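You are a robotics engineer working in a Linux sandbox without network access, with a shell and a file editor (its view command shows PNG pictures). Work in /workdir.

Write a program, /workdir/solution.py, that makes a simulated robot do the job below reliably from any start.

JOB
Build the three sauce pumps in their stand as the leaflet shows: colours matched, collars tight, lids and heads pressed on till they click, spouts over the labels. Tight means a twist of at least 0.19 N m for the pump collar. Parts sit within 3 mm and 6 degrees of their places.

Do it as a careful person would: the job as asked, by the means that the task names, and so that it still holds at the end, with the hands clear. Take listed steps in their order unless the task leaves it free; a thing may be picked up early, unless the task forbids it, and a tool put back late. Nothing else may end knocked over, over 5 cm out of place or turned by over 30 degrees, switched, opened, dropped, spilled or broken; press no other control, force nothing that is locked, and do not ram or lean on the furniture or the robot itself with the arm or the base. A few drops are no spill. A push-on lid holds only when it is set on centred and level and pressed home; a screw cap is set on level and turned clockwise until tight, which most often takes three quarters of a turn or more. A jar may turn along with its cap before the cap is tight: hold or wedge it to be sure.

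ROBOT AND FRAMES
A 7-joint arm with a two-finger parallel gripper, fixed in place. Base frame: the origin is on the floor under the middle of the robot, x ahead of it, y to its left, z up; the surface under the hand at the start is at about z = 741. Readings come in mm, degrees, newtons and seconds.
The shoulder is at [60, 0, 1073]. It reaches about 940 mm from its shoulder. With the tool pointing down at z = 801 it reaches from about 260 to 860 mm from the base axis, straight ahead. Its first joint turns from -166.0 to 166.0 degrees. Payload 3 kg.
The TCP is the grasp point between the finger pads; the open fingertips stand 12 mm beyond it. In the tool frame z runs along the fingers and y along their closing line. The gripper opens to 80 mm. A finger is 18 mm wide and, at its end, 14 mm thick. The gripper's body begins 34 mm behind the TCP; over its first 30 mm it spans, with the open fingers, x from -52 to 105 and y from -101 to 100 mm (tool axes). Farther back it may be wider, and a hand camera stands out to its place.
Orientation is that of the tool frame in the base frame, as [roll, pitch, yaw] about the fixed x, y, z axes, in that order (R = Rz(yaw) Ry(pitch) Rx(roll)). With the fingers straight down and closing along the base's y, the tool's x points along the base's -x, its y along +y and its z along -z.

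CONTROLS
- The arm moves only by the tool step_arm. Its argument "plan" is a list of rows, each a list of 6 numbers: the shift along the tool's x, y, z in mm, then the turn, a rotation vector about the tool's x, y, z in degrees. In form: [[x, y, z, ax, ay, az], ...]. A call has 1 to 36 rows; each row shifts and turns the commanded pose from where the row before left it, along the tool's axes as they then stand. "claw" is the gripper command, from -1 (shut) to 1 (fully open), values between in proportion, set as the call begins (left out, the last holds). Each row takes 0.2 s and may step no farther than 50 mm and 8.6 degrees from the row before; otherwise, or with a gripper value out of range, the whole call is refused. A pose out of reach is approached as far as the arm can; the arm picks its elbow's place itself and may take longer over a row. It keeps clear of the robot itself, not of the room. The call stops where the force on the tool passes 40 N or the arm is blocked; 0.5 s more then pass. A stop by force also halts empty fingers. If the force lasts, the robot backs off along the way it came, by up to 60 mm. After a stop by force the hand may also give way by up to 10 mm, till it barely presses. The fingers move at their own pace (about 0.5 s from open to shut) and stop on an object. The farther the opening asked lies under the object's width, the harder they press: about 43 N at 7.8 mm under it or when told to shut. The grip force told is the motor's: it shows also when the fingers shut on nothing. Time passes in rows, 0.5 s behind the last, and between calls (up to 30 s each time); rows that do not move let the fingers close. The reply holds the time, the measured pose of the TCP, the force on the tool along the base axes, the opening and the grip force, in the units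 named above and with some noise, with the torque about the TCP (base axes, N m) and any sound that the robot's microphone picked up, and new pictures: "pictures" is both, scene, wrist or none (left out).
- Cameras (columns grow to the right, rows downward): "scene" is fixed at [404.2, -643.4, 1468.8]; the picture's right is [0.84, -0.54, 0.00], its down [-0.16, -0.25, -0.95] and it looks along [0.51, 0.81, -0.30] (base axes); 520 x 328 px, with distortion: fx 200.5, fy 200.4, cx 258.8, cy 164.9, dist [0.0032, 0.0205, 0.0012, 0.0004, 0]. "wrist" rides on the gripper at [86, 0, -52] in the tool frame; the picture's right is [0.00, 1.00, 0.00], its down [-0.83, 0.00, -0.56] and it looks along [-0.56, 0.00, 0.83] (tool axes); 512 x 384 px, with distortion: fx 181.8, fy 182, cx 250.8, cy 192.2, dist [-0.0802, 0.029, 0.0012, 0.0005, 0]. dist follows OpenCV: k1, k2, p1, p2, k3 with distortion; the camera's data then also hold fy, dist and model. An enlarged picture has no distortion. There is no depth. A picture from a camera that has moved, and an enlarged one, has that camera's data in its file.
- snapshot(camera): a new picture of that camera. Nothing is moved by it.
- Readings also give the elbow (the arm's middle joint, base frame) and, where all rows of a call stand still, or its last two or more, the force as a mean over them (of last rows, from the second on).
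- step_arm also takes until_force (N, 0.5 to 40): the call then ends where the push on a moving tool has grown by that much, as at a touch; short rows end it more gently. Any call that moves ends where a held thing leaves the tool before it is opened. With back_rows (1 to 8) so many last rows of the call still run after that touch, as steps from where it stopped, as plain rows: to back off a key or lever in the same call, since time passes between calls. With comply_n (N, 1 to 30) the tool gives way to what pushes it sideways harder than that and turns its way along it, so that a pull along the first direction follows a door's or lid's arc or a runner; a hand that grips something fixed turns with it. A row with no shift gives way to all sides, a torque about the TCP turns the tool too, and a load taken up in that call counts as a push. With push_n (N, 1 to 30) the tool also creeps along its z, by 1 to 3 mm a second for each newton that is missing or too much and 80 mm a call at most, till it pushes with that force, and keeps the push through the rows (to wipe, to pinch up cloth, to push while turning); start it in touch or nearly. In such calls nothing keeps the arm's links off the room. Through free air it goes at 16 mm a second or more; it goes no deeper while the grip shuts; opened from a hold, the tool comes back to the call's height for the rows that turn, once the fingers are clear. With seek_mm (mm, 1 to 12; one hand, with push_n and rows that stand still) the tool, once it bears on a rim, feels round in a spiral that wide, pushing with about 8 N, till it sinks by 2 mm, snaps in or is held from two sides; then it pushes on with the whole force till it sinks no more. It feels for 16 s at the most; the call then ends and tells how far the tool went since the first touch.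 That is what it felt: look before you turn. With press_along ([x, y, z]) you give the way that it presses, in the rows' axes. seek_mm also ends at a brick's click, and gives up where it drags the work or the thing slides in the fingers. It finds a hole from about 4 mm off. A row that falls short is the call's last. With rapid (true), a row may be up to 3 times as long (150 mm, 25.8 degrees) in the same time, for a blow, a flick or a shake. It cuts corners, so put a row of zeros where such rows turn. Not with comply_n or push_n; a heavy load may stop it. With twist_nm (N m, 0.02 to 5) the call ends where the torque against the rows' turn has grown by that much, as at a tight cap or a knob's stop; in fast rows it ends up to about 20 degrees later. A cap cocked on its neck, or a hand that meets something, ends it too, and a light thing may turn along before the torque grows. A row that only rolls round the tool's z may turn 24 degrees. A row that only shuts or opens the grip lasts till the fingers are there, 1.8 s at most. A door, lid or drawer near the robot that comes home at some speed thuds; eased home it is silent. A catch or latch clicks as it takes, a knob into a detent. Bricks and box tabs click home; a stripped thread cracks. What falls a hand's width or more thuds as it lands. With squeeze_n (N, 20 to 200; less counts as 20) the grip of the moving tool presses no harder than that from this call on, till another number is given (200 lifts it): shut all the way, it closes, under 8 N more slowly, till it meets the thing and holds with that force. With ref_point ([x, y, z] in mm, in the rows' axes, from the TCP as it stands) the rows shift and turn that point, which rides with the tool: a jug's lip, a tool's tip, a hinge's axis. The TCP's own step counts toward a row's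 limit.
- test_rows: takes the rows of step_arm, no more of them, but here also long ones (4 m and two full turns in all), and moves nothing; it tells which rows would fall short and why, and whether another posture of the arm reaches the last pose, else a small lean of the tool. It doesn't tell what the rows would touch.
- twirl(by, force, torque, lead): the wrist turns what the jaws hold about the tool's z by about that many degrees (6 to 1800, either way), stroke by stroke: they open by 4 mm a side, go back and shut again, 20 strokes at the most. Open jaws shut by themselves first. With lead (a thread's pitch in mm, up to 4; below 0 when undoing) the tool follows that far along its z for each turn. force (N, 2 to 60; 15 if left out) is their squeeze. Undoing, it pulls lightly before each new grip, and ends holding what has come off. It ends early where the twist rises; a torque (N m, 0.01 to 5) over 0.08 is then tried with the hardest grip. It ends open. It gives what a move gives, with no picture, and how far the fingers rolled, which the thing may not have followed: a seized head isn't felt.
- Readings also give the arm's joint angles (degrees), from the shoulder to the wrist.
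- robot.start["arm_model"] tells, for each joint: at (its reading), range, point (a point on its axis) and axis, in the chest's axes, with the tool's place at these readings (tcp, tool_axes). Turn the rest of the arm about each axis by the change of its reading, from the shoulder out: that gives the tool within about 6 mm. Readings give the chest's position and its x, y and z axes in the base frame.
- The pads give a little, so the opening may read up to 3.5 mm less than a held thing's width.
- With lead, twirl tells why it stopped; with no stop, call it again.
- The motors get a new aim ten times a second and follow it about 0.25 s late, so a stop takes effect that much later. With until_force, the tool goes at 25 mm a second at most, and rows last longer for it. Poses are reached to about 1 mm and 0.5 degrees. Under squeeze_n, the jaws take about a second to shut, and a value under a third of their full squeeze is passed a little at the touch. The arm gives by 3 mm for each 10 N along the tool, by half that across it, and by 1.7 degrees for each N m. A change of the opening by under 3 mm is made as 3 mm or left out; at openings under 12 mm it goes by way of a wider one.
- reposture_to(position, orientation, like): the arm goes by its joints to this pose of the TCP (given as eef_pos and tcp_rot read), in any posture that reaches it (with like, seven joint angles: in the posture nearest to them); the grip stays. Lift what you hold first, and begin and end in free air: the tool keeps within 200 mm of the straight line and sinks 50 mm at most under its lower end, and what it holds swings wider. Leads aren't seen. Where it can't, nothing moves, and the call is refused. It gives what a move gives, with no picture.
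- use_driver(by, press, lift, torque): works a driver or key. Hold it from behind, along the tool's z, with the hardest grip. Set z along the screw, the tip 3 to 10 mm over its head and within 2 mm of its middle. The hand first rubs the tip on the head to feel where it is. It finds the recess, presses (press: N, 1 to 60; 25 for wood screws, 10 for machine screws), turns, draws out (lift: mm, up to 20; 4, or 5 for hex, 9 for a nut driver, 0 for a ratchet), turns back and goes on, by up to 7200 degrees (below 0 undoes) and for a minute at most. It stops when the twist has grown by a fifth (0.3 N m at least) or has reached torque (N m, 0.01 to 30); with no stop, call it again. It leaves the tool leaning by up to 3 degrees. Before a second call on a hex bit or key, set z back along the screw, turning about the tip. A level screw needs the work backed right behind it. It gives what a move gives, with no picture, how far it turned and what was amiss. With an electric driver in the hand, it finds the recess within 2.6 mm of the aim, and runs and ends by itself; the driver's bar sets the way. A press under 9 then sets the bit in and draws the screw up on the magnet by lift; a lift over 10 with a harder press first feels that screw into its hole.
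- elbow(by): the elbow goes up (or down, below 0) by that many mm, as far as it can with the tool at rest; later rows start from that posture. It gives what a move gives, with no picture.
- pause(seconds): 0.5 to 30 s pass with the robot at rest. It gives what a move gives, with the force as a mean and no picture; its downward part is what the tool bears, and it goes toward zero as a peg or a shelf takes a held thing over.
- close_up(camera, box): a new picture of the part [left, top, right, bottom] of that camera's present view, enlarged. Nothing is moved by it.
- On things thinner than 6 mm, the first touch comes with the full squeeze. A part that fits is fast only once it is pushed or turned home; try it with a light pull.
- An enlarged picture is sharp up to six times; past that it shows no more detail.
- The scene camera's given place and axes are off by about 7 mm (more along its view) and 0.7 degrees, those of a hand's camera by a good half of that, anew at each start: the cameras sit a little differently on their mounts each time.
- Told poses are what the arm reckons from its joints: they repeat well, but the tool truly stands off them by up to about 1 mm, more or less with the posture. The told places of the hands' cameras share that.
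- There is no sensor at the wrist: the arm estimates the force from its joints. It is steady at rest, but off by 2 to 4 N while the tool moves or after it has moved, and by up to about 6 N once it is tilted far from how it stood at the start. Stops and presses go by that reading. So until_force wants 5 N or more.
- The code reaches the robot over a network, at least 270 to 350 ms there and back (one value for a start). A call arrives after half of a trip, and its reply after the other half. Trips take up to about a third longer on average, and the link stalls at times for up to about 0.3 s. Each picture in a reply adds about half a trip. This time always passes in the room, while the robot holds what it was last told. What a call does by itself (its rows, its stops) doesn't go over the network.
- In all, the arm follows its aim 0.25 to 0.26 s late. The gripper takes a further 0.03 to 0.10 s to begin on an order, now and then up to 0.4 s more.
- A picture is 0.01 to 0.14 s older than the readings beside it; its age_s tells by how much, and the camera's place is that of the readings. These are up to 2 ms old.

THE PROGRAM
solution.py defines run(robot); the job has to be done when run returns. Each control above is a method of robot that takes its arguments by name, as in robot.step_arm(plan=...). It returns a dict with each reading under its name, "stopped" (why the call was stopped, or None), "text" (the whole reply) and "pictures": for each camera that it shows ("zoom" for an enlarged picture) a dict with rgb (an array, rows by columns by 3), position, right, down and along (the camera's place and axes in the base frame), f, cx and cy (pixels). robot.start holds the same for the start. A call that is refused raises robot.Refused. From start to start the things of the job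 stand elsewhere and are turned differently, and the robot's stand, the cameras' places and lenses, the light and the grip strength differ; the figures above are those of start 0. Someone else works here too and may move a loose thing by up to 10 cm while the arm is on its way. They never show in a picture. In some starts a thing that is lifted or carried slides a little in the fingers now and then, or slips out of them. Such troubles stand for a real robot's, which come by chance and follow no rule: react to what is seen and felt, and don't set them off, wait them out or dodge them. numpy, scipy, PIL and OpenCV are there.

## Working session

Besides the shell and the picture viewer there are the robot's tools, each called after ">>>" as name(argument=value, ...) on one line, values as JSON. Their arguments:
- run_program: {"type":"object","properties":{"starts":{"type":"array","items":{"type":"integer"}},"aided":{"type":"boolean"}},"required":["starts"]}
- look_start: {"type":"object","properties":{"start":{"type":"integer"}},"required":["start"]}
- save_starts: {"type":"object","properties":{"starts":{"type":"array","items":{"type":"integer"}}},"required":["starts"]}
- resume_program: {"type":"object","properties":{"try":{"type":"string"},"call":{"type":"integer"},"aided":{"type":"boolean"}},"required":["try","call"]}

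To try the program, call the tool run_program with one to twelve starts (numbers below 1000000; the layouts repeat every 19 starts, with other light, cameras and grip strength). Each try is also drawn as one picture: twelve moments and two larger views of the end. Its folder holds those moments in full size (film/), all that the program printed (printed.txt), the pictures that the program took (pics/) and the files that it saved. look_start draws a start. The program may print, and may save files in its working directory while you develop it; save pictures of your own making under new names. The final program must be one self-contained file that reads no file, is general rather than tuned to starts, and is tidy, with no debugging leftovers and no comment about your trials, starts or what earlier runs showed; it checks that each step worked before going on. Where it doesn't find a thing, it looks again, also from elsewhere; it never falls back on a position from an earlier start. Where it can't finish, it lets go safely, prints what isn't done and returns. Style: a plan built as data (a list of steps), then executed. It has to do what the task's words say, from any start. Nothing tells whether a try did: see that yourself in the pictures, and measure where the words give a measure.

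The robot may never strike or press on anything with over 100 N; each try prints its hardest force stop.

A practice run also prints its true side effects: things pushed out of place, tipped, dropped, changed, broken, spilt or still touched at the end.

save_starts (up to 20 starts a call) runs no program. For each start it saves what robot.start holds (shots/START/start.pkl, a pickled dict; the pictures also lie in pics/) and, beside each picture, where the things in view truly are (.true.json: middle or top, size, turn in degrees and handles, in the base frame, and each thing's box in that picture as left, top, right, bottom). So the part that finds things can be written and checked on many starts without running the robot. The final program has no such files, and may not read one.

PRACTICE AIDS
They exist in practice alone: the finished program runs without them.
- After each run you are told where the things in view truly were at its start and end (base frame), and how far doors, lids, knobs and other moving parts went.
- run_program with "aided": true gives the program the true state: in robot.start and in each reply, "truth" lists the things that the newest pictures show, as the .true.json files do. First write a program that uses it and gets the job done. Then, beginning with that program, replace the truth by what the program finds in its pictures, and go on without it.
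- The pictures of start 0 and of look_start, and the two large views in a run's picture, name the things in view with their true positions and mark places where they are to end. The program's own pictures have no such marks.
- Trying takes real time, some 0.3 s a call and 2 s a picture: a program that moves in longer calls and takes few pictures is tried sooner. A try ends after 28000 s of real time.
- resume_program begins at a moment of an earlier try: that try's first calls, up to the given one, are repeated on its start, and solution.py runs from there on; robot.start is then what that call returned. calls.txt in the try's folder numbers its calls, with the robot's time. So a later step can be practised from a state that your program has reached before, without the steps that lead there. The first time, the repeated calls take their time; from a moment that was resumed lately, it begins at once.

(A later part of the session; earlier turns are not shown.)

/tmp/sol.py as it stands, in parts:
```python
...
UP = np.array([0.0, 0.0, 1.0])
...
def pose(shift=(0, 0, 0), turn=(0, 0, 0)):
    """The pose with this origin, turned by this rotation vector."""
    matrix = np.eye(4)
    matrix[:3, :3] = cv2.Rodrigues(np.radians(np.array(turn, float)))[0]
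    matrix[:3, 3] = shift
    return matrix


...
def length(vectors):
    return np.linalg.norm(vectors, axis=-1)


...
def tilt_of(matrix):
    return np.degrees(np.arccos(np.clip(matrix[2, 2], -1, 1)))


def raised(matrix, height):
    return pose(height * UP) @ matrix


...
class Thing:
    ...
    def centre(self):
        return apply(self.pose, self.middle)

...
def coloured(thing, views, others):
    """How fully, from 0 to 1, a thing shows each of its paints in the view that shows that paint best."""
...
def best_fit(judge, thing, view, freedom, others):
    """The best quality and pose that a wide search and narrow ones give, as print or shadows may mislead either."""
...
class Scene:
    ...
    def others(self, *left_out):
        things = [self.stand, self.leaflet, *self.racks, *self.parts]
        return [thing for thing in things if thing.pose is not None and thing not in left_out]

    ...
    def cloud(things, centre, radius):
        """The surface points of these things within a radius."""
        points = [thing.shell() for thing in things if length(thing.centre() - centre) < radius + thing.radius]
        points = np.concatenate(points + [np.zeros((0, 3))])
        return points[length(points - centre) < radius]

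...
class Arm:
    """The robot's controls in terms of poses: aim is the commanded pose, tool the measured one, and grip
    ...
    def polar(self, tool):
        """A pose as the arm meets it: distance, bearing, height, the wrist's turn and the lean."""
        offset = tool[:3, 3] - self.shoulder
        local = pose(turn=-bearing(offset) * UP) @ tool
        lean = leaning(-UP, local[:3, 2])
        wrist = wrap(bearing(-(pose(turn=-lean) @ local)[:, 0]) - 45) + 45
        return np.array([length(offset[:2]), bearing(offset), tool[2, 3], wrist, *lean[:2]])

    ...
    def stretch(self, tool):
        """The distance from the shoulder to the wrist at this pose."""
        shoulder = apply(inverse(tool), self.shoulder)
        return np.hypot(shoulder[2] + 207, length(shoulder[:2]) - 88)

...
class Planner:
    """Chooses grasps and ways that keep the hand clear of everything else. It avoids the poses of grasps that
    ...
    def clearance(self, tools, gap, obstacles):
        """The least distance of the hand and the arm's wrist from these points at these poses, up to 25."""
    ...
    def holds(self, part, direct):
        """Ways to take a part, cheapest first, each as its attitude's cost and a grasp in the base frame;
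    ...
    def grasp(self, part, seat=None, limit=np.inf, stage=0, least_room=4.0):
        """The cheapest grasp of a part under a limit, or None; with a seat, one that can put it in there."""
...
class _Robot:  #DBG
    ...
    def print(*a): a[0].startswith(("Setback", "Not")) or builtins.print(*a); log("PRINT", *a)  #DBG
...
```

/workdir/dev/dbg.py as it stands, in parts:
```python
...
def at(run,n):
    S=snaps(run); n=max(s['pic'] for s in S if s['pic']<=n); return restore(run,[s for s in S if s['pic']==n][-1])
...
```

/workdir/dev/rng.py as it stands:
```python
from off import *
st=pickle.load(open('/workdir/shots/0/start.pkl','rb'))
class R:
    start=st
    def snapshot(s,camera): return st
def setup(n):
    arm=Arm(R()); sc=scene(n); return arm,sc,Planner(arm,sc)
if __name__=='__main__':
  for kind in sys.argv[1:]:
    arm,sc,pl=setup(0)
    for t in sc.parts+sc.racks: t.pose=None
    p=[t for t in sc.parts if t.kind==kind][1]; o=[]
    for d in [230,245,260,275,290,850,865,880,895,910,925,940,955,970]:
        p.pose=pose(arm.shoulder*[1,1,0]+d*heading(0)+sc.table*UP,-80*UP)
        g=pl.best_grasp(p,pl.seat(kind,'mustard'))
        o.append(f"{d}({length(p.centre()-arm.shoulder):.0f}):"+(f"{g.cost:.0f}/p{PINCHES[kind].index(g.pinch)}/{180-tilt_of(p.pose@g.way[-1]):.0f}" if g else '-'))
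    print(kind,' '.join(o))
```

View /workdir/v/a.png

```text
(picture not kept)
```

```bash
cd /workdir/dev; cat src/30_view.py; sed -n 1,140p src/40_search.py
```

```text
# ---------------------------------------------------------------- pictures

# Ranges of hue, saturation and brightness, with the table top taken as a grey of brightness 1.
PAINTS = {
    "tomato": ((-15, 7), (0.3, 1), (0.35, 9)),
    "mustard": ((37, 65), (0.38, 1), (0.6, 9)),
    "barbecue": ((8, 28), (0.2, 1), (0.15, 1.5)),
    "wood": ((26, 42), (0.3, 0.85), (0.45, 9)),
    "blue": ((190, 270), (0.14, 1), (0.25, 9)),
    "white": ((-90, 270), (0, 0.27), (1.2, 9)),
    "black": ((-90, 270), (0, 0.4), (0, 0.85)),
    "table": ((-90, 270), (0, 0.13), (0.6, 1.35)),
}

# What else may pass for a paint in light or shade.
ALIKE = {"barbecue": ["barbecue", "tomato", "wood"], "white": ["white", "plain"], "black": ["black", "plain"]}


def camera_of(picture):
    camera = pose(picture["position"])
    camera[:3, :3] = Rotation.from_matrix(np.array([picture[axis] for axis in ("right", "down", "along")]).T).as_matrix()
    return camera


class Lens:
    """What all pictures of a run share: the camera's error on its mount and the table's colour."""

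    def __init__(self):
        self.mount, self.grey = np.eye(4), np.full(3, 100, np.float32)

    def balance(self, views):
        """Takes the usual dull colour in these views as the table's."""
        colours = np.vstack([view.smooth[:view.size[1] * 3 // 5].reshape(-1, 3) for view in views])
        top = colours.max(1)
        dull = colours[(colours.min(1) > 0.68 * top) & (top > 45) & (top < 175)]
        self.grey = np.median(dull if len(dull) else colours, 0)
        for view in views:
            view.paints = self.paints_in(view.smooth)

    def paints_in(self, image):
        """For each pixel, one bit for each paint that it may show."""
        hsv = cv2.cvtColor(image / self.grey, cv2.COLOR_RGB2HSV)
        hsv[..., 0] = wrap(hsv[..., 0] - 90) + 90
        return sum(cv2.inRange(hsv, *zip(*ranges)) & (1 << bit) for bit, ranges in enumerate(PAINTS.values()))


class View:
    """A picture of the wrist camera, with the hand as it stood then."""

    def __init__(self, picture, tool, gap, lens):
        self.tool, self.gap, self.lens = tool, gap, lens
        self.told = camera_of(picture)
        self.focal = np.array([picture["f"], picture.get("fy", picture["f"])])
        self.middle = np.array([picture["cx"], picture["cy"]])
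        self.distortion = np.array(picture.get("dist", np.zeros(5)), float)
        self.rgb = np.asarray(picture["rgb"])
        self.size = np.array(self.rgb.shape[1::-1])
        self.smooth = cv2.GaussianBlur(self.rgb.astype(np.float32), (0, 0), 0.8)
        self.paints = lens.paints_in(self.smooth)

    @property
    def camera(self):
        return self.told @ self.lens.mount

    @property
    def eye(self):
        return self.camera[:3, 3]

    def pixels(self, points):
        local = apply(inverse(self.camera), points)
        x, y = (np.clip(local[..., k] / np.maximum(local[..., 2], 1e-3), -9, 9) for k in (0, 1))
        k1, k2, p1, p2, k3 = self.distortion
        r2 = x * x + y * y
        gain = 1 + r2 * (k1 + r2 * (k2 + r2 * k3)) + 2 * (p1 * y + p2 * x)
        return np.stack([x * gain + p2 * r2, y * gain + p1 * r2], -1) * self.focal + self.middle

    def scale(self, point):
        """Pixels for each mm at this point."""
        return self.focal[0] / max(apply(inverse(self.camera), point)[2], 30)

    def shows(self, points, things=()):
        """Which points lie in the picture, hidden neither by the hand nor by these things."""
        seen = (np.abs(self.pixels(points) - (self.size - 1) / 2) < self.size / 2 - 4).all(-1)
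        back = inverse(self.tool)
        local, eye = apply(back, points), apply(back, self.eye)
        for low, high in hand_boxes(self.gap)[:5]:
            seen &= ~Block(low, high).hides(local, eye)
        for thing in things:
            seen[seen] = ~thing.hides(points[seen], self.eye)
        return seen

    def painted(self, points, paints):
        """Whether the picture shows these paints at these points."""
        bits = np.array([1 << list(PAINTS).index(paint) for paint in paints], np.uint8)
        pixels = np.clip(np.rint(self.pixels(points)), 0, self.size - 1).astype(int)
        return (self.paints[pixels[..., 1], pixels[..., 0]] & bits) > 0

    def unshaded(self):
        """This view, in which shadows no longer pass for black."""
        view = copy.copy(self)
        view.paints = self.lens.paints_in(1.4 * self.smooth)
        return view

    def without(self, things):
        """This view with the paints of these things wiped off."""
        view = copy.copy(self)
        view.paints = self.paints.copy()
        for thing, (bit, paint) in itertools.product(things, enumerate(PAINTS)):
            points = thing.shell()[np.isin(thing.paints, ALIKE.get(paint, paint))]
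            pixels, mask = self.pixels(points[self.shows(points)]).astype(np.int32), np.zeros_like(self.paints)
            for thickness in (cv2.FILLED, 5) if len(pixels) else ():
                cv2.drawContours(mask, [cv2.convexHull(pixels)], 0, 1 << bit, thickness)
            view.paints &= ~mask
        return view

    def outline(self, thing, others, spacing):
        """The visible edge points of a thing, with their pixels and the normals there."""
        points, tangents = thing.edges(self.eye, spacing / self.scale(thing.centre()))
        seen = self.shows(points, [thing, *others])
        points, pixels = points[seen], self.pixels(points[seen])
        along = unit(self.pixels(points + 0.01 * tangents[seen]) - pixels)
        return points, pixels, along[:, ::-1] * [1, -1]


def sample(image, pixels):
    """The image at a two-dimensional array of pixels."""
    return cv2.remap(image, pixels.astype(np.float32), None, cv2.INTER_LINEAR, borderMode=cv2.BORDER_REPLICATE)


def crossings(view, pixels, normals, reach):
    """Where edges cross the normal of each pixel: their offsets, and their strengths from 0 to 1."""
    steps = np.arange(-reach - 2.0, reach + 2.5)
    line = pixels[:, None] + steps[:, None] * normals[:, None]
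    aside = normals[:, None, ::-1] * [1.5, -1.5]
    colour = sum(sample(view.smooth, line + side * aside) for side in (-1, 0, 1)) / 3
    change = length(colour[:, 2:] - colour[:, :-2])
    left, mid, right = change[:, :-2], change[:, 1:-1], change[:, 2:]
    peak = (mid > left) & (mid >= right)
    offsets = steps[2:-2] + peak * 0.5 * (right - left) / np.maximum(2 * mid - left - right, 1e-6)
    sharp = np.maximum(mid - 5, 0)
    return offsets, peak * sharp / (sharp + 20)


def fit(thing, views, freedom, others=(), reach=4.0, axes=np.eye(3), mount_freedom=(0,) * 6):
    """Moves a thing so that its outline lies on the edges within reach (mm) in the views.

    freedom tells how far it may be off along and about the axes; mount_freedom tells the same
    for the camera on its mount. Returns the share of the outline that lies on edges.
    """
    prior = np.array([*freedom, *mount_freedom], float)
    moved = np.zeros(12)
    for share in (1.0, 0.4, 0.0):
        centre, lines = thing.centre(), []
        for view in views:
            points, pixels, normals = view.outline(thing, others, 4)
            if len(points) < 8:
                continue
            span = int(np.clip(max(share * reach, 0.7) * view.scale(centre), 3, 40))
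            pull = np.stack([((view.pixels(points + 0.01 * axis) - pixels) * normals).sum(1) * 100
                             for axis in np.eye(3)], 1)
            back = -view.camera[:3, :3]
            slopes = np.hstack([pull @ axes, np.radians(np.cross(points - centre, pull)) @ axes,
                                pull @ back, np.radians(np.cross(points - view.eye, pull)) @ back])
            near = max(1.2, 0.35 * view.scale(centre))
            lines.append((slopes * prior, span, near, *crossings(view, pixels, normals, span)))
        if not lines:
            return 0.0
        step = np.zeros(12)
        for narrow in np.linspace(0, 1, 8):
            matrix, push, hits = np.eye(12), -moved, []
            for slopes, span, near, offsets, strengths in lines:
                width = (0.6 * span) ** (1 - narrow) * max(0.9, 0.15 * span) ** narrow
                miss = offsets - (slopes @ step)[:, None]
                votes = strengths * np.exp(-0.5 * (miss / width) ** 2)
                weights = 0.5 / (votes.sum(1) + 0.15) / width ** 2
                matrix = matrix + slopes.T @ (slopes * (weights * votes.sum(1))[:, None])
                push = push + slopes.T @ (weights * (votes * offsets).sum(1))
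                hits.append(np.minimum(1, 4 * strengths * (np.abs(miss) < near)).max(1))
            step = np.linalg.solve(matrix, push)
        moved += step
        step *= prior
        thing.pose = pose(axes @ step[:3]) @ turned_about(centre, axes @ step[3:6]) @ thing.pose
        views[0].lens.mount = views[0].lens.mount @ pose(step[6:9], step[9:])
    hits = np.concatenate(hits)
    return hits.sum() / max(25, len(hits))


# ---------------------------------------------------------------- searching

# The level circles (radius, height) by which an upright thing is spotted.
RIMS = {
    "stand": [(43, 46), (39, 46)], "jar": [(38, 95), (35, 95)], "lid": [(41.4, 8), (12.5, 24)],
    "barrel": [(16, 112), (8.8, 112)], "collar": [(21, 24), (7.3, 25)], "head": [(15, 19)],
}

# For a part with a hollow foot: a radius within the hollow, one on its rim, and the least cosine at which both show.
HOLLOWS = {"collar": (12, 19, 0.45), "head": (1.5, 8, 0.65)}
GRID = 2.0
SURE = 0.45


def roundness(views, grid, rims):
    """How well the pictures show these level circles round each point of a grid."""
    total, weight = 0.0, 0.05
    for radius, height in rims:
        cells = int(radius / GRID) + 3
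        y, x = GRID * np.mgrid[-cells:cells + 1, -cells:cells + 1]
        ring = np.exp(-0.5 * (np.hypot(x, y) - radius) ** 2)
        ring = ring / ring.sum() * np.exp(2j * np.arctan2(y, x))
        points = grid + height * UP
        for view in views:
            steep = unit(view.eye - points[::6, ::6])[..., 2]
            trust = cv2.resize(view.shows(points[::6, ::6]) * (steep > 0.35) * steep ** 2, grid.shape[1::-1])
            flat = sample(view.smooth, view.pixels(points))
            gx, gy = cv2.Sobel(flat, -1, 1, 0), cv2.Sobel(flat, -1, 0, 1)
            xx, xy, yy = ((one * other) @ np.ones(3, np.float32) for one, other in ((gx, gx), (gx, gy), (gy, gy)))
            norm = xx + yy + 50 ** 2
            total = total + trust * (cv2.filter2D((xx - yy) / norm, -1, ring.real)
                                     + cv2.filter2D(2 * xy / norm, -1, ring.imag))
            weight = weight + trust
    return total / weight


def likeness(thing, views, turn, places, budget=64, core=np.inf):
    """How well the colours suit the thing, turned so, at each of these places: its paints on its
    faces and not just beside them. Only faces within core of the vertical through its place count."""
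    points, normals = apply(turn, thing.points), thing.normals @ turn[:3, :3].T
    usable = np.isin(thing.paints, list(PAINTS)) & (normals[:, 2] > -0.3) & (length(points[:, :2]) < core)
    usable &= ((thing.points - thing.middle * UP) * thing.normals).sum(1) > -4
    chosen = np.random.default_rng(0).permutation(np.flatnonzero(usable))[:budget]
    points, normals, paints = points[chosen], normals[chosen], thing.paints[chosen]
    total, weight = np.zeros(len(places)), np.full(len(places), 0.1)
    for view in views if len(chosen) else ():
        centres = places + points.mean(0)
        sight = unit(view.eye - centres)
        seen = view.shows(centres) & (sight[:, 2] > 0.4)
        facing, spots = sight[seen] @ normals.T, places[seen, None] + points
        front, rim = np.clip(facing - 0.1, 0, 1), np.abs(facing) < 0.4
        inside = (front * view.painted(spots, paints)).sum(1) / (front.sum(1) + 1e-6)
        beside = (rim * view.painted(spots + 6 * normals, paints)).sum(1) / (rim.sum(1) + 1e-6)
        trust = sight[seen, 2] ** 2 * np.minimum(1, 10 * front.mean(1))
        total[seen] += trust * (inside - 0.7 * beside)
        weight[seen] += trust
    return total / weight


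def peaks(places, scores, apart, count):
    """The indices of the best places that lie at least so far apart."""
    left, best = np.flatnonzero(scores > 0.1), []
    while len(left) and len(best) < count:
        best.append(left[np.argmax(scores[left])])
        left = left[length((places[left] - places[best[-1]])[:, :2]) >= apart]
    return best


def best_of(rated):
    """The best of these pairs of a score and a finding."""
    return max(rated, key=lambda entry: entry[0], default=(0, None))


def best_turns(thing, views, places):
    """For each place, the turn about the vertical that suits the colours best, and how well."""
    angles = np.arange(0, 360, min(10, 300 / thing.radius))
    table = np.array([likeness(thing, views, pose(turn=angle * UP), places) for angle in angles])
    return angles[table.argmax(0)], table.max(0)


def guesses_by_rim(thing, views, places, round_scores, count):
    """Likely poses of an upright thing, from the roundness at these places and from its colours."""
    order = np.argsort(-round_scores)[:6000]
    order = order[peaks(places[order], round_scores[order], 8, 150)]
    places = places[order]
    core = RIMS[thing.kind][0][0] + 1
    scores = round_scores[order] * (0.4 + likeness(thing, views, np.eye(4), places, core=core))
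    places = places[peaks(places, scores, 12, count)]
    angles = best_turns(thing, views, places)[0] if len(thing.solids) > 1 else 0 * places[:, 0]
    return [pose(place, angle * UP) for place, angle in zip(places, angles)]


def guesses_by_paint(thing, views, places, count):
    """Likely poses of an upright thing, from its colours alone."""
    for budget, keep in ((8, 3000), (48, 400)):
        places = places[np.argsort(-likeness(thing, views, np.eye(4), places, budget, 28))[:keep]]
    angles, scores = best_turns(thing, views, places)
    return [pose(places[index], angles[index] * UP) for index in peaks(places, scores, 12, count)]


def patchiness(views, places, paints, inner, outer):
    """How well these paints fill a circle of the inner radius round each place, and end before the outer one."""
    total, weight = 0.0, 0.3
    for view in views:
        within, beyond = (view.painted((places[:, None] + radius * RING)[:, :, None], paints).any(2).mean(1)
                          for radius in (inner, outer))
        total, weight = total + view.shows(places) * within * (1 - beyond), weight + view.shows(places)
    return total / weight


def guesses_lying(thing, views, others, places, table, count):
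    """Likely poses of a thing that may lie in any way over the table, its painted piece near one of these places."""
    paints = [paint for paint in PAINTS if paint in thing.paints]
    core = RIMS.get(thing.kind, [[9]])[0][0] + 1
    piece = thing.points[np.isin(thing.paints, paints) & (length(thing.points[:, :2]) < core)]
    middle, halves = piece.mean(0), np.ptp(piece, axis=0)[1:] / 2
    radius, bare = length(halves), [view.without(others) for view in views]
    places = places[sum(view.shows(places) * (view.painted(places[:, None], paints).any(1) - 0.4) for view in bare) > 0.7]
    patch, guesses = (paints, 0.7 * halves.min(), radius + 5), []
    for place in places[peaks(places, patchiness(bare, places, *patch), radius + 10, count)]:
        near = place + lattice(*[np.linspace(-1, 1, 15) * (0.6 * radius + 8)] * 3)
        near = near[near[:, 2] > table + 5]
        near = near[np.argsort(-patchiness(views, near, *patch))[:int(25 * radius)]]
        for tilt in range(0, 181, 30):
            angles = np.linspace(0, 360, 1 + int(radius * np.sin(np.radians(tilt))), endpoint=False)
            turns = [pose(turn=tilt * heading(angle)) @ pose(turn=spin * UP) @ pose(-middle)
                     for angle in angles for spin in range(0, 360, 30 if thing.kind == "head" else 360)]
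            gaps = np.array([near[:, 2] + apply(turn, thing.points)[:, 2].min() - table for turn in turns])
            scores = np.array([likeness(thing, views, turn, near, 32) for turn in turns]) - (gaps < -5) - 0.1 * (gaps > 5)
            best = np.argsort(-scores.max(1))[:8 if tilt == 90 else 3]
            guesses += [pose(near[scores[index].argmax()]) @ turns[index] for index in best]
    return guesses


def coloured(thing, views, others):
    """How fully, from 0 to 1, a thing shows each of its paints in the view that shows that paint best."""
    points, normals = thing.shell(), thing.normals @ thing.pose[:3, :3].T
    hits = {paint: [[]] for paint in PAINTS if paint in thing.paints}
    for view in views:
        seen = np.isin(thing.paints, list(hits)) & ((unit(view.eye - points) * normals).sum(1) > 0.2)
```

```bash
cd /workdir/dev; sed -n 140,360p src/40_search.py; grep -h calibrated ../runs/037_*/log.txt ../runs/031_*/log.txt
```

```text
        seen = np.isin(thing.paints, list(hits)) & ((unit(view.eye - points) * normals).sum(1) > 0.2)
        seen[seen] = view.shows(points[seen], [thing, *others])
        painted = view.painted(points[seen], thing.paints[seen])
        for paint in hits:
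            hits[paint].append(painted[thing.paints[seen] == paint])
    usual = {"jar": 0.55, "plunger": 0.3}.get(thing.kind, 0.9)
    return min(1.0, *(max((np.sum(own) + 0.4) / (len(own) + 2) for own in seen) / usual if max(map(len, seen)) > 2 else 0.6
                      for seen in hits.values()))


def right_end_up(thing, view):
    """Whether the end of a part that faces the camera shows a dark hollow just if it is taken to be its foot."""
    *radii, least = HOLLOWS.get(thing.kind, [np.inf])
    facing = unit(view.eye - apply(thing.pose, thing.middle * UP)) @ thing.pose[:3, Z]
    if abs(facing) < least:
        return True
    end = thing.pose @ pose(2 * thing.middle * UP * (facing > 0))
    hollow, rim = (np.median(sample(view.smooth, view.pixels(apply(end, radius * RING))[None])) for radius in radii)
    return (hollow < 0.8 * rim) == (facing < 0)


def upended(thing, at):
    return at @ turned_about(thing.middle, (0, 180, 0))


def polish(thing, views, freedom, others):
    """Fits a thing closely from many poses round its own, and leaves it in the best."""
    best = 0, thing.pose
    for step in np.random.default_rng(0).normal(size=(24, 6)) * np.linspace(0, 0.6, 24)[:, None] * freedom:
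        thing.pose = pose(step[:3]) @ turned_about(apply(best[1], thing.middle), step[3:]) @ best[1]
        best = best_of([best, (fit(thing, views, freedom, others, 2), thing.pose)])
    thing.pose = best[1]


def settled(thing, at, table):
    """The pose into which a thing would sink from this one on the bare table."""
    points, turns = apply(at, thing.points), lattice(range(-24, 25), range(-24, 25), [0])
    middle = points.mean(0)
    heights = ((middle - points) @ Rotation.from_rotvec(turns, degrees=True).as_matrix()[:, Z].T).max(0)
    best = np.argmin(heights + 0.05 * length(turns))
    return raised(turned_about(middle, turns[best]) @ at, table + heights[best] - middle[2])


def match(thing, views, freedom, others, reach=6.0, axes=np.eye(3)):
    """Fits a thing to the nearest views and tells, from 0 to 1, how well it suits them."""
    centre = thing.centre()
    ends = apply(thing.pose, thing.middle * [[1, 1, 0], [1, 1, 1], [1, 1, 2]])
    near = sorted((view for view in views if view.shows(ends).any()), key=lambda view: length(view.eye - centre))
    return fit(thing, near[:3], freedom, others, reach, axes) * coloured(thing, near[:5], others)


def best_fit(judge, thing, view, freedom, others):
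    """The best quality and pose that a wide search and narrow ones give, as print or shadows may mislead either."""
    trial, rated = copy.copy(thing), []
    for reach in (6, 2, 1):
        trial.pose = thing.pose
        rated.append((judge(trial, [view], freedom, others, reach), trial.pose))
    return best_of(rated)


def free_on_table(thing):
    """How far a thing that rests on the table may be off, along and about the base axes."""
    spins = len(thing.solids) > 1 or isinstance(thing.solids[0], Block) or 30 < tilt_of(thing.pose) < 170
    return 5, 5, 0, 0, 0, 8 * spins


class Scene:
    """What is known of the things on the table, of its height and of the outline of its top."""

    def __init__(self):
        self.stand, self.leaflet = Thing("stand"), Thing("leaflet")
        self.racks = [Thing("rack"), Thing("rack")]
        self.parts = [Thing(kind, sauce if kind in ("jar", "lid", "head") else None)
                      for kind in ("jar", "lid", "barrel", "plunger", "collar", "head") for sauce in SAUCES]
        self.table, self.top, self.misses = None, None, 0

    def others(self, *left_out):
        things = [self.stand, self.leaflet, *self.racks, *self.parts]
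        return [thing for thing in things if thing.pose is not None and thing not in left_out]

    def fitted(self, kind, sauce):
        """The thing of this kind that is in this sauce's pump, or None."""
        if kind == "stand":
            return self.stand
        return next((part for part in self.parts if part.kind == kind and part.pump == sauce), None)

    def grid(self, centre, half_sizes, step=GRID):
        """Points on the table round a centre, in rows along the stand."""
        x, y = np.meshgrid(*(np.arange(-half, half + step, step) for half in half_sizes))
        yaw = 0 if self.stand.pose is None else bearing(self.stand.pose[:, 0])
        return apply(pose((*centre[:2], self.table), yaw * UP), np.dstack([x, y, 0 * x]))

    def whole_table(self, step=GRID):
        return self.grid(self.stand.centre(), (640, 480), step)

    def on_table(self, points, margin=0.0):
        sides = unit(np.roll(self.top, -1, 0) - self.top)[:, ::-1] * [-1, 1]
        return (points[..., :2] @ sides.T - (self.top * sides).sum(1)).min(-1) > margin

    def find_stand(self, view):
        """Looks for the stand's middle ring in one view, at any height near the table's usual one."""
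        self.table, self.stand.pose, found = TABLE_ABOUT, None, []
        grid = self.grid(view.tool[:3, 3], (380, 380))
        for rise in np.arange(-24, 25, 8):
            scores = roundness([view], grid + rise * UP, RIMS["stand"]).ravel()
            for guess in guesses_by_rim(self.stand, [view], (grid + rise * UP).reshape(-1, 3), scores, 2):
                self.stand.pose = guess
                quality = match(self.stand, [view], (8, 8, 8, 0, 0, 3), ())
                rings = apply(self.stand.pose, lattice([-RING_PITCH, 0, RING_PITCH], [0], [47]))
                found.append((quality * view.shows(rings).mean(), self.stand.pose))
        quality, best = best_of(found)
        self.stand.pose = best if quality > SURE else None
        return quality > SURE

    def find_table_top(self, views):
        """Takes the table top as the hull of the grey patch on which the stand is."""
        grid = self.grid(self.stand.centre(), (800, 600), 8)
        grey = sum(view.shows(grid) * (view.painted(grid[..., None, :], ["table"])[..., 0] - 0.6) for view in views)
        grey = cv2.morphologyEx(np.uint8(grey > 0), cv2.MORPH_OPEN, np.ones((3, 3)))
        _, labels, stats, _ = cv2.connectedComponentsWithStats(grey)
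        beside = np.unique(labels[(length(grid - self.stand.centre()) < 270) & (grey > 0)])
        patch = np.isin(labels, beside[stats[beside, cv2.CC_STAT_AREA] > 40])
        self.top = cv2.convexHull(np.float32(grid[patch if patch.any() else labels == 0][:, :2]))[:, 0]

    def find_leaflet(self, views):
        """Looks near the stand for the white board's foot and sides."""
        board = self.leaflet.solids[0]
        foot, sides = np.linspace(-200, 200, 16), np.linspace(10, 120, 5)
        inner = apply(board.at, np.vstack([lattice(foot, [7], [0]), lattice([-203, 203], sides, [0])]))
        outer = np.vstack([lattice(foot, [-8], [0]), apply(board.at, lattice([-221, 221], sides, [0]))])
        places = self.grid(self.stand.centre(), (300, 400), 8).reshape(-1, 3)
        places = places[length(places[:, :2]) > length(self.stand.centre()[:2])]
        edge = sum(view.painted(places[:, None] + lattice([-12, 12], [-12, 12], [0]), ["white"]).std(1)
                   * view.shows(places) for view in views)
        places, found = places[np.argsort(-edge)[:600]], []
        for angle in bearing(self.stand.centre()) - 90 + np.arange(-60, 61, 2):
            inside, outside = (places[:, None] + apply(pose(turn=angle * UP), points) for points in (inner, outer))
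            scores = sum(view.shows(places) * (1.0 * view.painted(inside, ["white"])
                                               - view.painted(outside, ["white"])).mean(1) for view in views)
            found.append((scores.max(), pose(places[scores.argmax()], angle * UP)))
        self.leaflet.pose = best_of(found)[1]
        if fit(self.leaflet, views, (8, 8, 0, 0, 0, 2), reach=10) < 0.4:
            self.leaflet.pose = None

    def guesses(self, thing, views, grid, rims, count):
        """Poses worth trying for a thing that stands upright somewhere on the grid."""
        free = self.on_table(grid, -80 * (1 + self.misses)) & self.vacant(thing, grid) & (length(grid[..., :2]) < 1020)
        if thing.kind in RIMS:
            guesses = guesses_by_rim(thing, views, grid[free], rims[free], count)
        else:
            guesses = guesses_by_paint(thing, views, grid[::2, ::2][free[::2, ::2]], count)
        if thing.kind in ("plunger", "barrel"):
            guesses += [hole for hole in self.holes() if length(grid - hole[:3, 3]).min() < 10]
        return guesses

    def holes(self):
        return [rack.pose @ pose((x, 0, 5.5)) for rack in self.racks if rack.pose is not None for x in (-60, 0, 60)]

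    def vacant(self, thing, places):
        """Which of the places have no other thing on them; a place in a rack's hole is a little raised."""
        sunk = places[..., 2].min() > self.table + 3
        points = self.cloud(self.others(thing, *(self.racks if sunk else ())), self.stand.centre(), 2000)
        tree = cKDTree(points[:, :2])
        room = 5 if thing.kind in ("barrel", "plunger") else 14
        return tree.query(places[..., :2], distance_upper_bound=room)[0] > room

    @staticmethod
    def cloud(things, centre, radius):
        """The surface points of these things within a radius."""
        points = [thing.shell() for thing in things if length(thing.centre() - centre) < radius + thing.radius]
        points = np.concatenate(points + [np.zeros((0, 3))])
        return points[length(points - centre) < radius]

    def credit(self, thing, at):
        """How far this pose of a thing can be believed: not if it sinks into the table or is that of another
        known thing, and less if nothing bears it."""
        centre, gap = apply(at, thing.middle), apply(at, thing.points)[:, 2].min() - self.table
        if gap < -5 or any(other.kind == thing.kind and length(other.centre() - centre) < 15 for other in self.others(thing)):
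            return 0.0
        return 1.0 if gap < 5 or room_round(thing, at, self.cloud(self.others(thing), centre, 90)) < 7 else 0.75

    def rate(self, thing, views, guesses, freedom=None):
        """Fits the thing from each guess; gives (quality, pose), best first."""
        trial, others, rated = copy.copy(thing), self.others(thing), []
        reach = 16 if thing.kind == "rack" else 9 if freedom else 6
        for trial.pose in guesses:
            quality = match(trial, views, freedom or free_on_table(trial), others, reach)
            rated.append((quality * self.credit(thing, trial.pose), trial.pose))
        return sorted(rated, key=lambda entry: -entry[0])

    def guesses_fallen(self, thing, views, grid, count):
        """Poses worth trying for a thing that lies on the grid, or leans or lies on another thing there."""
        places = grid[self.on_table(grid, -30 * (1 + self.misses))]
        places = (places[:, None] + np.outer(np.arange(8, 165, 6), UP)).reshape(-1, 3)
        props, board = (cKDTree(self.cloud(things, self.stand.centre(), 2000)).query(places, distance_upper_bound=60)[0]
                        for things in (self.others(thing, self.leaflet), self.others(self.stand, *self.racks, *self.parts)))
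        places = places[((props < thing.radius) | (places[:, 2] < self.table + 50)) & (board > 7)]
        views = [view.unshaded() if "black" in thing.paints else view for view in views]
        return guesses_lying(thing, views, self.others(thing), places, self.table, count)

    def find(self, things, views, grid):
        """Looks on the grid for these things, standing upright; returns those that it found."""
        found, rims, rated = [], {}, {}
        for thing in things:
            if thing.kind in RIMS and thing.kind not in rims:
                rims[thing.kind] = roundness(views, grid, RIMS[thing.kind])
            if str(thing) not in rated or thing.kind == "rack":
                count = 3 + 4 * sum(str(other) == str(thing) for other in things)
                rated[str(thing)] = self.rate(thing, views, self.guesses(thing, views, grid, rims.get(thing.kind), count))
            thing.quality, best = next((entry for entry in rated[str(thing)] if self.vacant(thing, entry[1][:3, 3])),
                                       (0, None))
            thing.rated = rated[str(thing)]  #DBG
            if thing.quality > SURE:
                thing.pose = best
                found.append(thing)
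        return found


  39 calibrated 0.96 [1.8 3.8 3.3] [0.07 0.33 -0.12] [576.3 378.3 747.4] -44.73
  39 calibrated 0.93 [-1.5 -3.2 -1.7] [-0.24 0.18 0.12] [356.9 463.7 731.5] -40.15
  40 calibrated 0.97 [3.5 -2.5 -0.6] [0.01 0.23 0.24] [602.4 109.8 745.2] -86.73
  41 calibrated 0.97 [0.0 1.1 3.3] [0.06 0.30 0.29] [695.7 -31.6 746.5] -96.81
  54 calibrated 0.90 [2.7 0.9 2.0] [0.65 -0.34 -0.27] [583.6 621.1 749.2] 124.90
  45 calibrated 0.98 [-1.1 -0.1 7.4] [0.15 0.12 0.31] [466.1 502.4 732.5] -39.26
  45 calibrated 0.97 [4.6 1.6 2.9] [-0.18 0.07 0.45] [443.7 629.9 732.3] 124.77
  39 calibrated 0.95 [-0.2 1.9 -6.3] [-0.16 0.32 0.22] [473.1 432.2 739.4] -39.19
  39 calibrated 0.96 [1.9 3.8 3.2] [0.07 0.32 -0.13] [576.3 378.3 747.5] -44.73
  40 calibrated 0.96 [2.8 0.5 -0.9] [0.25 -0.02 -0.02] [395.0 495.9 746.1] -39.09
  39 calibrated 0.95 [-0.5 -2.5 -6.9] [-0.64 -0.55 -0.13] [545.6 440.8 737.0] -51.34
  40 calibrated 0.94 [3.7 -1.4 -5.5] [-0.31 0.21 0.10] [581.3 286.7 733.1] -88.04
  40 calibrated 0.97 [1.2 0.8 7.7] [0.15 0.19 -0.11] [486.6 495.6 739.3] -41.38
  41 calibrated 0.97 [2.5 -2.0 -9.3] [0.16 -0.19 -0.21] [517.4 463.3 733.2] -36.03
  40 calibrated 0.90 [-0.9 -3.2 -4.5] [-0.00 0.02 0.41] [517.4 562.0 749.2] 124.99
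  45 calibrated 0.97 [1.0 -3.3 1.3] [-0.19 0.11 0.26] [493.3 440.9 736.5] -41.72
  46 calibrated 0.97 [1.1 -1.4 -1.3] [-0.04 0.28 0.06] [532.5 487.6 740.7] -47.91
  40 calibrated 0.98 [2.5 0.9 -6.1] [-0.24 -0.20 -0.17] [479.4 499.9 730.7] -49.60
  39 calibrated 0.93 [-1.6 -3.1 -1.7] [-0.23 0.19 0.12] [356.9 463.7 731.5] -40.14
  42 calibrated 0.89 [-0.35 -0.33 0.84] [-0.28 -0.35 -0.13] [672.4 103.1 731.4] -79.83
```

```bash
cd /workdir/dev; cat > q.py <<'E'
from dbg import *
for n in (121,123,133,263,265,316):
    v,sc=at('037_start250',n); p=sc.parts[0]
    if p.pose is None: continue
    for fr in ((5,5,0,0,0,0),(5,5,1.5,0,0,0),(5,5,1.5,1,1,0)):
        q,P=best_fit(match,p,v,fr,sc.others(p)); print(n,fr,round(q,2),P[:3,3],tilt_of(P))
E
python q.py; grep -E "^(31[2-9]) " ../runs/037_start250/moves.txt | cut -c1-230
```

```text
121 (5, 5, 0, 0, 0, 0) 0.81 [199.76 916.39 749.18] 0.0
121 (5, 5, 1.5, 0, 0, 0) 0.87 [200.39 915.81 750.  ] 0.0
121 (5, 5, 1.5, 1, 1, 0) 0.84 [200.34 916.2  750.  ] 0.31543407905682064
123 (5, 5, 0, 0, 0, 0) 0.25 [199.34 915.61 749.18] 0.0
123 (5, 5, 1.5, 0, 0, 0) 0.36 [200.03 915.17 749.95] 0.0
123 (5, 5, 1.5, 1, 1, 0) 0.36 [199.92 915.54 749.95] 0.3028212635415584
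133 (5, 5, 0, 0, 0, 0) 0.25 [199.27 915.76 749.18] 0.0
133 (5, 5, 1.5, 0, 0, 0) 0.36 [199.93 915.35 749.91] 0.0
133 (5, 5, 1.5, 1, 1, 0) 0.36 [199.83 915.74 749.92] 0.3228704838559471
263 (5, 5, 0, 0, 0, 0) 0.35 [199.32 915.9  749.18] 0.0
263 (5, 5, 1.5, 0, 0, 0) 0.36 [199.86 915.39 749.89] 0.0
263 (5, 5, 1.5, 1, 1, 0) 0.36 [199.8  915.79 749.9 ] 0.31507657976649744
265 (5, 5, 0, 0, 0, 0) 0.25 [199.17 915.71 749.18] 0.0
265 (5, 5, 1.5, 0, 0, 0) 0.36 [199.91 915.23 750.05] 0.0
265 (5, 5, 1.5, 1, 1, 0) 0.36 [199.79 915.63 750.06] 0.3319108335707197
316 (5, 5, 0, 0, 0, 0) 0.36 [199.67 915.51 749.18] 0.0
316 (5, 5, 1.5, 0, 0, 0) 0.42 [200.09 915.23 749.6 ] 0.0
316 (5, 5, 1.5, 1, 1, 0) 0.41 [200.01 915.61 749.6 ] 0.31044917443294334
312 step_arm 19 {'claw': 1} 692.1 [247.5, 793.2, 919.8] [-144.0, -0.1, 21.5] F[1.6, 2.7, 0.4] T[-0.08, 0.24, 0.19] 80.1 q[62.8, 48.2, 16.5, 80.3, 23.7, 26.2, -149.5]
315 step_arm 17 {'until_force': 7.0} 697.6 [229.8, 838.1, 853.8] [-144.0, -0.1, 21.4] F[0.6, 1.9, -0.7] T[0.06, 0.22, -0.08] 80.1 q[69.0, 63.4, 13.1, 62.4, 22.2, 27.9, -146.7]
317 step_arm 1 {'claw': 1.0} 699.3 [229.9, 838.1, 853.8] [-144.0, 0.0, 21.4] F[0.7, 1.8, -0.5] T[0.06, 0.22, -0.08] 80.1 q[69.0, 63.3, 13.2, 62.4, 22.2, 27.9, -146.7]
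318 step_arm 10 {'until_force': 7.0} 702.0 [224.9, 852.7, 833.1] [-144.0, 0.0, 21.5] F[0.7, 4.3, 0.5] T[-0.17, 0.03, -0.03] 80.1 q[70.7, 70.0, 12.6, 53.1, 20.4, 30.2, -144.7]
319 step_arm 1 {} 703.1 [224.8, 852.5, 833.6] [-144.0, -0.1, 21.4] F[0.1, 4.1, 1.5] T[-0.16, 0.01, -0.11] 80.1 q[70.7, 69.8, 12.6, 53.4, 20.5, 30.0, -144.7]
```

```bash
cd /workdir/dev; cat > q.py <<'E'
from dbg import *
from rng import R
v,sc=at('037_start250',121); arm=Arm(R()); pl=Planner(arm,sc); p=sc.parts[0]
print(coloured(p,[v],[]))
for t in sc.others():
    if length(t.centre()-p.centre())<330: print(t,t.pose[:3,3],arm.polar(t.pose)[:2])
def rep(tag):
    g=pl.grasp(p,least_room=0.1); print(tag,g and (round(g.cost),round(pl.room,1),arm.polar(p.pose@g.way[0]),arm.stretch(p.pose@g.way[0])))
rep('all')
for t in sc.parts[6:9]+[sc.parts[2]]:
    P,t.pose=t.pose,None; rep(f'without {t} {P[:2,3]}'); t.pose=P
ob=sc.cloud(sc.others(p),p.centre(),360)
for c,g in pl.holds(p,False):
    w=g.way[0]; close=[w,w@pose(-38*UP),raised(w,32)]
    print(round(g.cost),arm.polar(w),[round(arm.stretch(t)) for t in close],round(pl.clearance(close,80,ob),1))
E
python q.py
```

```text
0.8783943329397875
rack [238.79 647.15 749.18] [671.46  74.54]
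tomato jar [199.54 916.24 749.18] [926.84  81.33]
barbecue jar [390.57 826.7  749.18] [890.43  68.19]
barrel [129.67 740.9  749.18] [744.19  84.61]
barrel [199.35 693.09 754.68] [707.01  78.62]
barrel [182.94 783.91 749.18] [793.53  81.07]
all (126, np.float64(0.5), array([873.79,  79.3 , 822.37, 122.03,  19.09, -30.52]), np.float64(706.2234112353901))
without barrel [129.67 740.9 ] (126, np.float64(0.5), array([873.79,  79.3 , 822.37, 122.03,  19.09, -30.52]), np.float64(706.2234112353901))
without barrel [199.35 693.09] (126, np.float64(0.5), array([873.79,  79.3 , 822.37, 122.03,  19.09, -30.52]), np.float64(706.2234112353901))
without barrel [182.94 783.91] (84, np.float64(10.6), array([862.67,  80.58, 828.17, -79.25,   4.48, -23.58]), np.float64(705.2175242726895))
without barbecue jar [390.57 826.7 ] (126, np.float64(0.5), array([873.79,  79.3 , 822.37, 122.03,  19.09, -30.52]), np.float64(706.2234112353901))
43 [891.84  81.33 831.18 -90.     0.   -36.  ] [710, 683, 705] -27.5
43 [891.84  81.33 831.18  90.     0.   -36.  ] [710, 683, 705] -27.5
49 [894.03  80.56 831.18 -69.23  14.89 -39.27] [710, 682, 705] -6.4
49 [894.03  82.1  831.18  69.23 -14.89 -39.27] [710, 682, 705] -17.9
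49 [892.39  80.94 831.18 -79.61   7.57 -41.31] [705, 675, 699] -27.1
49 [892.39  81.72 831.18  79.61  -7.57 -41.31] [705, 675, 699] -22.3
49 [891.84  81.33 831.18 -90.     0.   -42.  ] [703, 673, 697] -27.3
49 [891.84  81.33 831.18  90.     0.   -42.  ] [703, 673, 697] -27.3
50 [ 892.39   81.72  831.18 -100.39   -7.57  -41.31] [705, 675, 699] -22.3
50 [892.39  80.94 831.18 100.39   7.57 -41.31] [705, 675, 699] -27.1
50 [894.03  80.56 831.18 110.77  14.89 -39.27] [710, 682, 705] -6.4
75 [862.67  80.58 828.17 -79.25   4.48 -23.58] [705, 687, 702] -12.5
75 [862.67  82.08 828.17  79.25  -4.48 -23.58] [705, 687, 702] -17.6
75 [861.6   81.33 828.17 -90.     0.   -24.  ] [703, 684, 700] -12.9
75 [861.6   81.33 828.17  90.     0.   -24.  ] [703, 684, 700] -12.9
76 [ 862.67   82.08  828.17 -100.75   -4.48  -23.58] [705, 687, 702] -17.6
76 [862.67  80.58 828.17 100.75   4.48 -23.58] [705, 687, 702] -12.5
81 [867.24  79.89 825.18 -68.56  10.97 -27.92] [702, 680, 698] -6.4
81 [867.24  82.77 825.18  68.56 -10.97 -27.92] [702, 680, 698] -22.6
81 [864.16  80.59 825.18 -79.27   5.59 -29.48] [695, 672, 691] -16.6
81 [864.16  82.06 825.18  79.27  -5.59 -29.48] [695, 672, 691] -25.0
81 [863.12  81.33 825.18 -90.     0.   -30.  ] [693, 669, 688] -18.0
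81 [863.12  81.33 825.18  90.     0.   -30.  ] [693, 669, 688] -18.0
82 [ 864.16   82.06  825.18 -100.73   -5.59  -29.48] [695, 672, 691] -25.0
82 [864.16  80.59 825.18 100.73   5.59 -29.48] [695, 672, 691] -16.6
82 [867.24  79.89 825.18 111.44  10.97 -27.92] [702, 680, 698] -6.4
86 [873.79  79.3  822.37 -57.97  19.09 -30.52] [706, 684, 702] -1.0
86 [873.79  83.36 822.37  57.97 -19.09 -30.52] [706, 684, 702] -4.4
87 [868.94  79.93 822.37 -68.6   13.13 -33.52] [695, 669, 689] -6.4
87 [868.94  82.72 822.37  68.6  -13.13 -33.52] [695, 669, 689] -20.3
87 [865.96  80.62 822.37 -79.29   6.69 -35.37] [688, 661, 682] -23.0
87 [865.96  82.04 822.37  79.29  -6.69 -35.37] [688, 661, 682] -24.1
87 [864.95  81.33 822.37 -90.    -0.   -36.  ] [685, 658, 680] -26.4
87 [864.95  81.33 822.37  90.     0.   -36.  ] [685, 658, 680] -26.4
88 [ 865.96   82.04  822.37 -100.71   -6.69  -35.37] [688, 661, 682] -24.1
88 [865.96  80.62 822.37 100.71   6.69 -35.37] [688, 661, 682] -23.0
88 [868.94  79.93 822.37 111.4   13.13 -33.52] [695, 669, 689] -6.4
88 [873.79  79.3  822.37 122.03  19.09 -30.52] [706, 684, 702] 0.5
92 [875.58  79.37 819.77 -58.04  22.23 -35.63] [701, 676, 696] -3.3
92 [875.58  83.28 819.77  58.04 -22.23 -35.63] [701, 676, 696] -9.0
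93 [870.9   79.98 819.77 -68.65  15.29 -39.12] [690, 662, 684] -14.0
93 [870.9   82.67 819.77  68.65 -15.29 -39.12] [690, 662, 684] -24.2
93 [868.03  80.64 819.77 -79.31   7.79 -41.27] [684, 653, 677] -27.2
93 [868.03  82.01 819.77  79.31  -7.79 -41.27] [684, 653, 677] -27.4
93 [867.06  81.33 819.77 -90.     0.   -42.  ] [682, 651, 675] -26.9
93 [867.06  81.33 819.77  90.     0.   -42.  ] [682, 651, 675] -26.9
94 [ 868.03   82.01  819.77 -100.69   -7.79  -41.27] [684, 653, 677] -27.4
94 [868.03  80.64 819.77 100.69   7.79 -41.27] [684, 653, 677] -27.2
94 [870.9   79.98 819.77 111.35  15.29 -39.12] [690, 662, 684] -6.4
94 [875.58  79.37 819.77 121.96  22.23 -35.63] [701, 676, 696] -3.1
```

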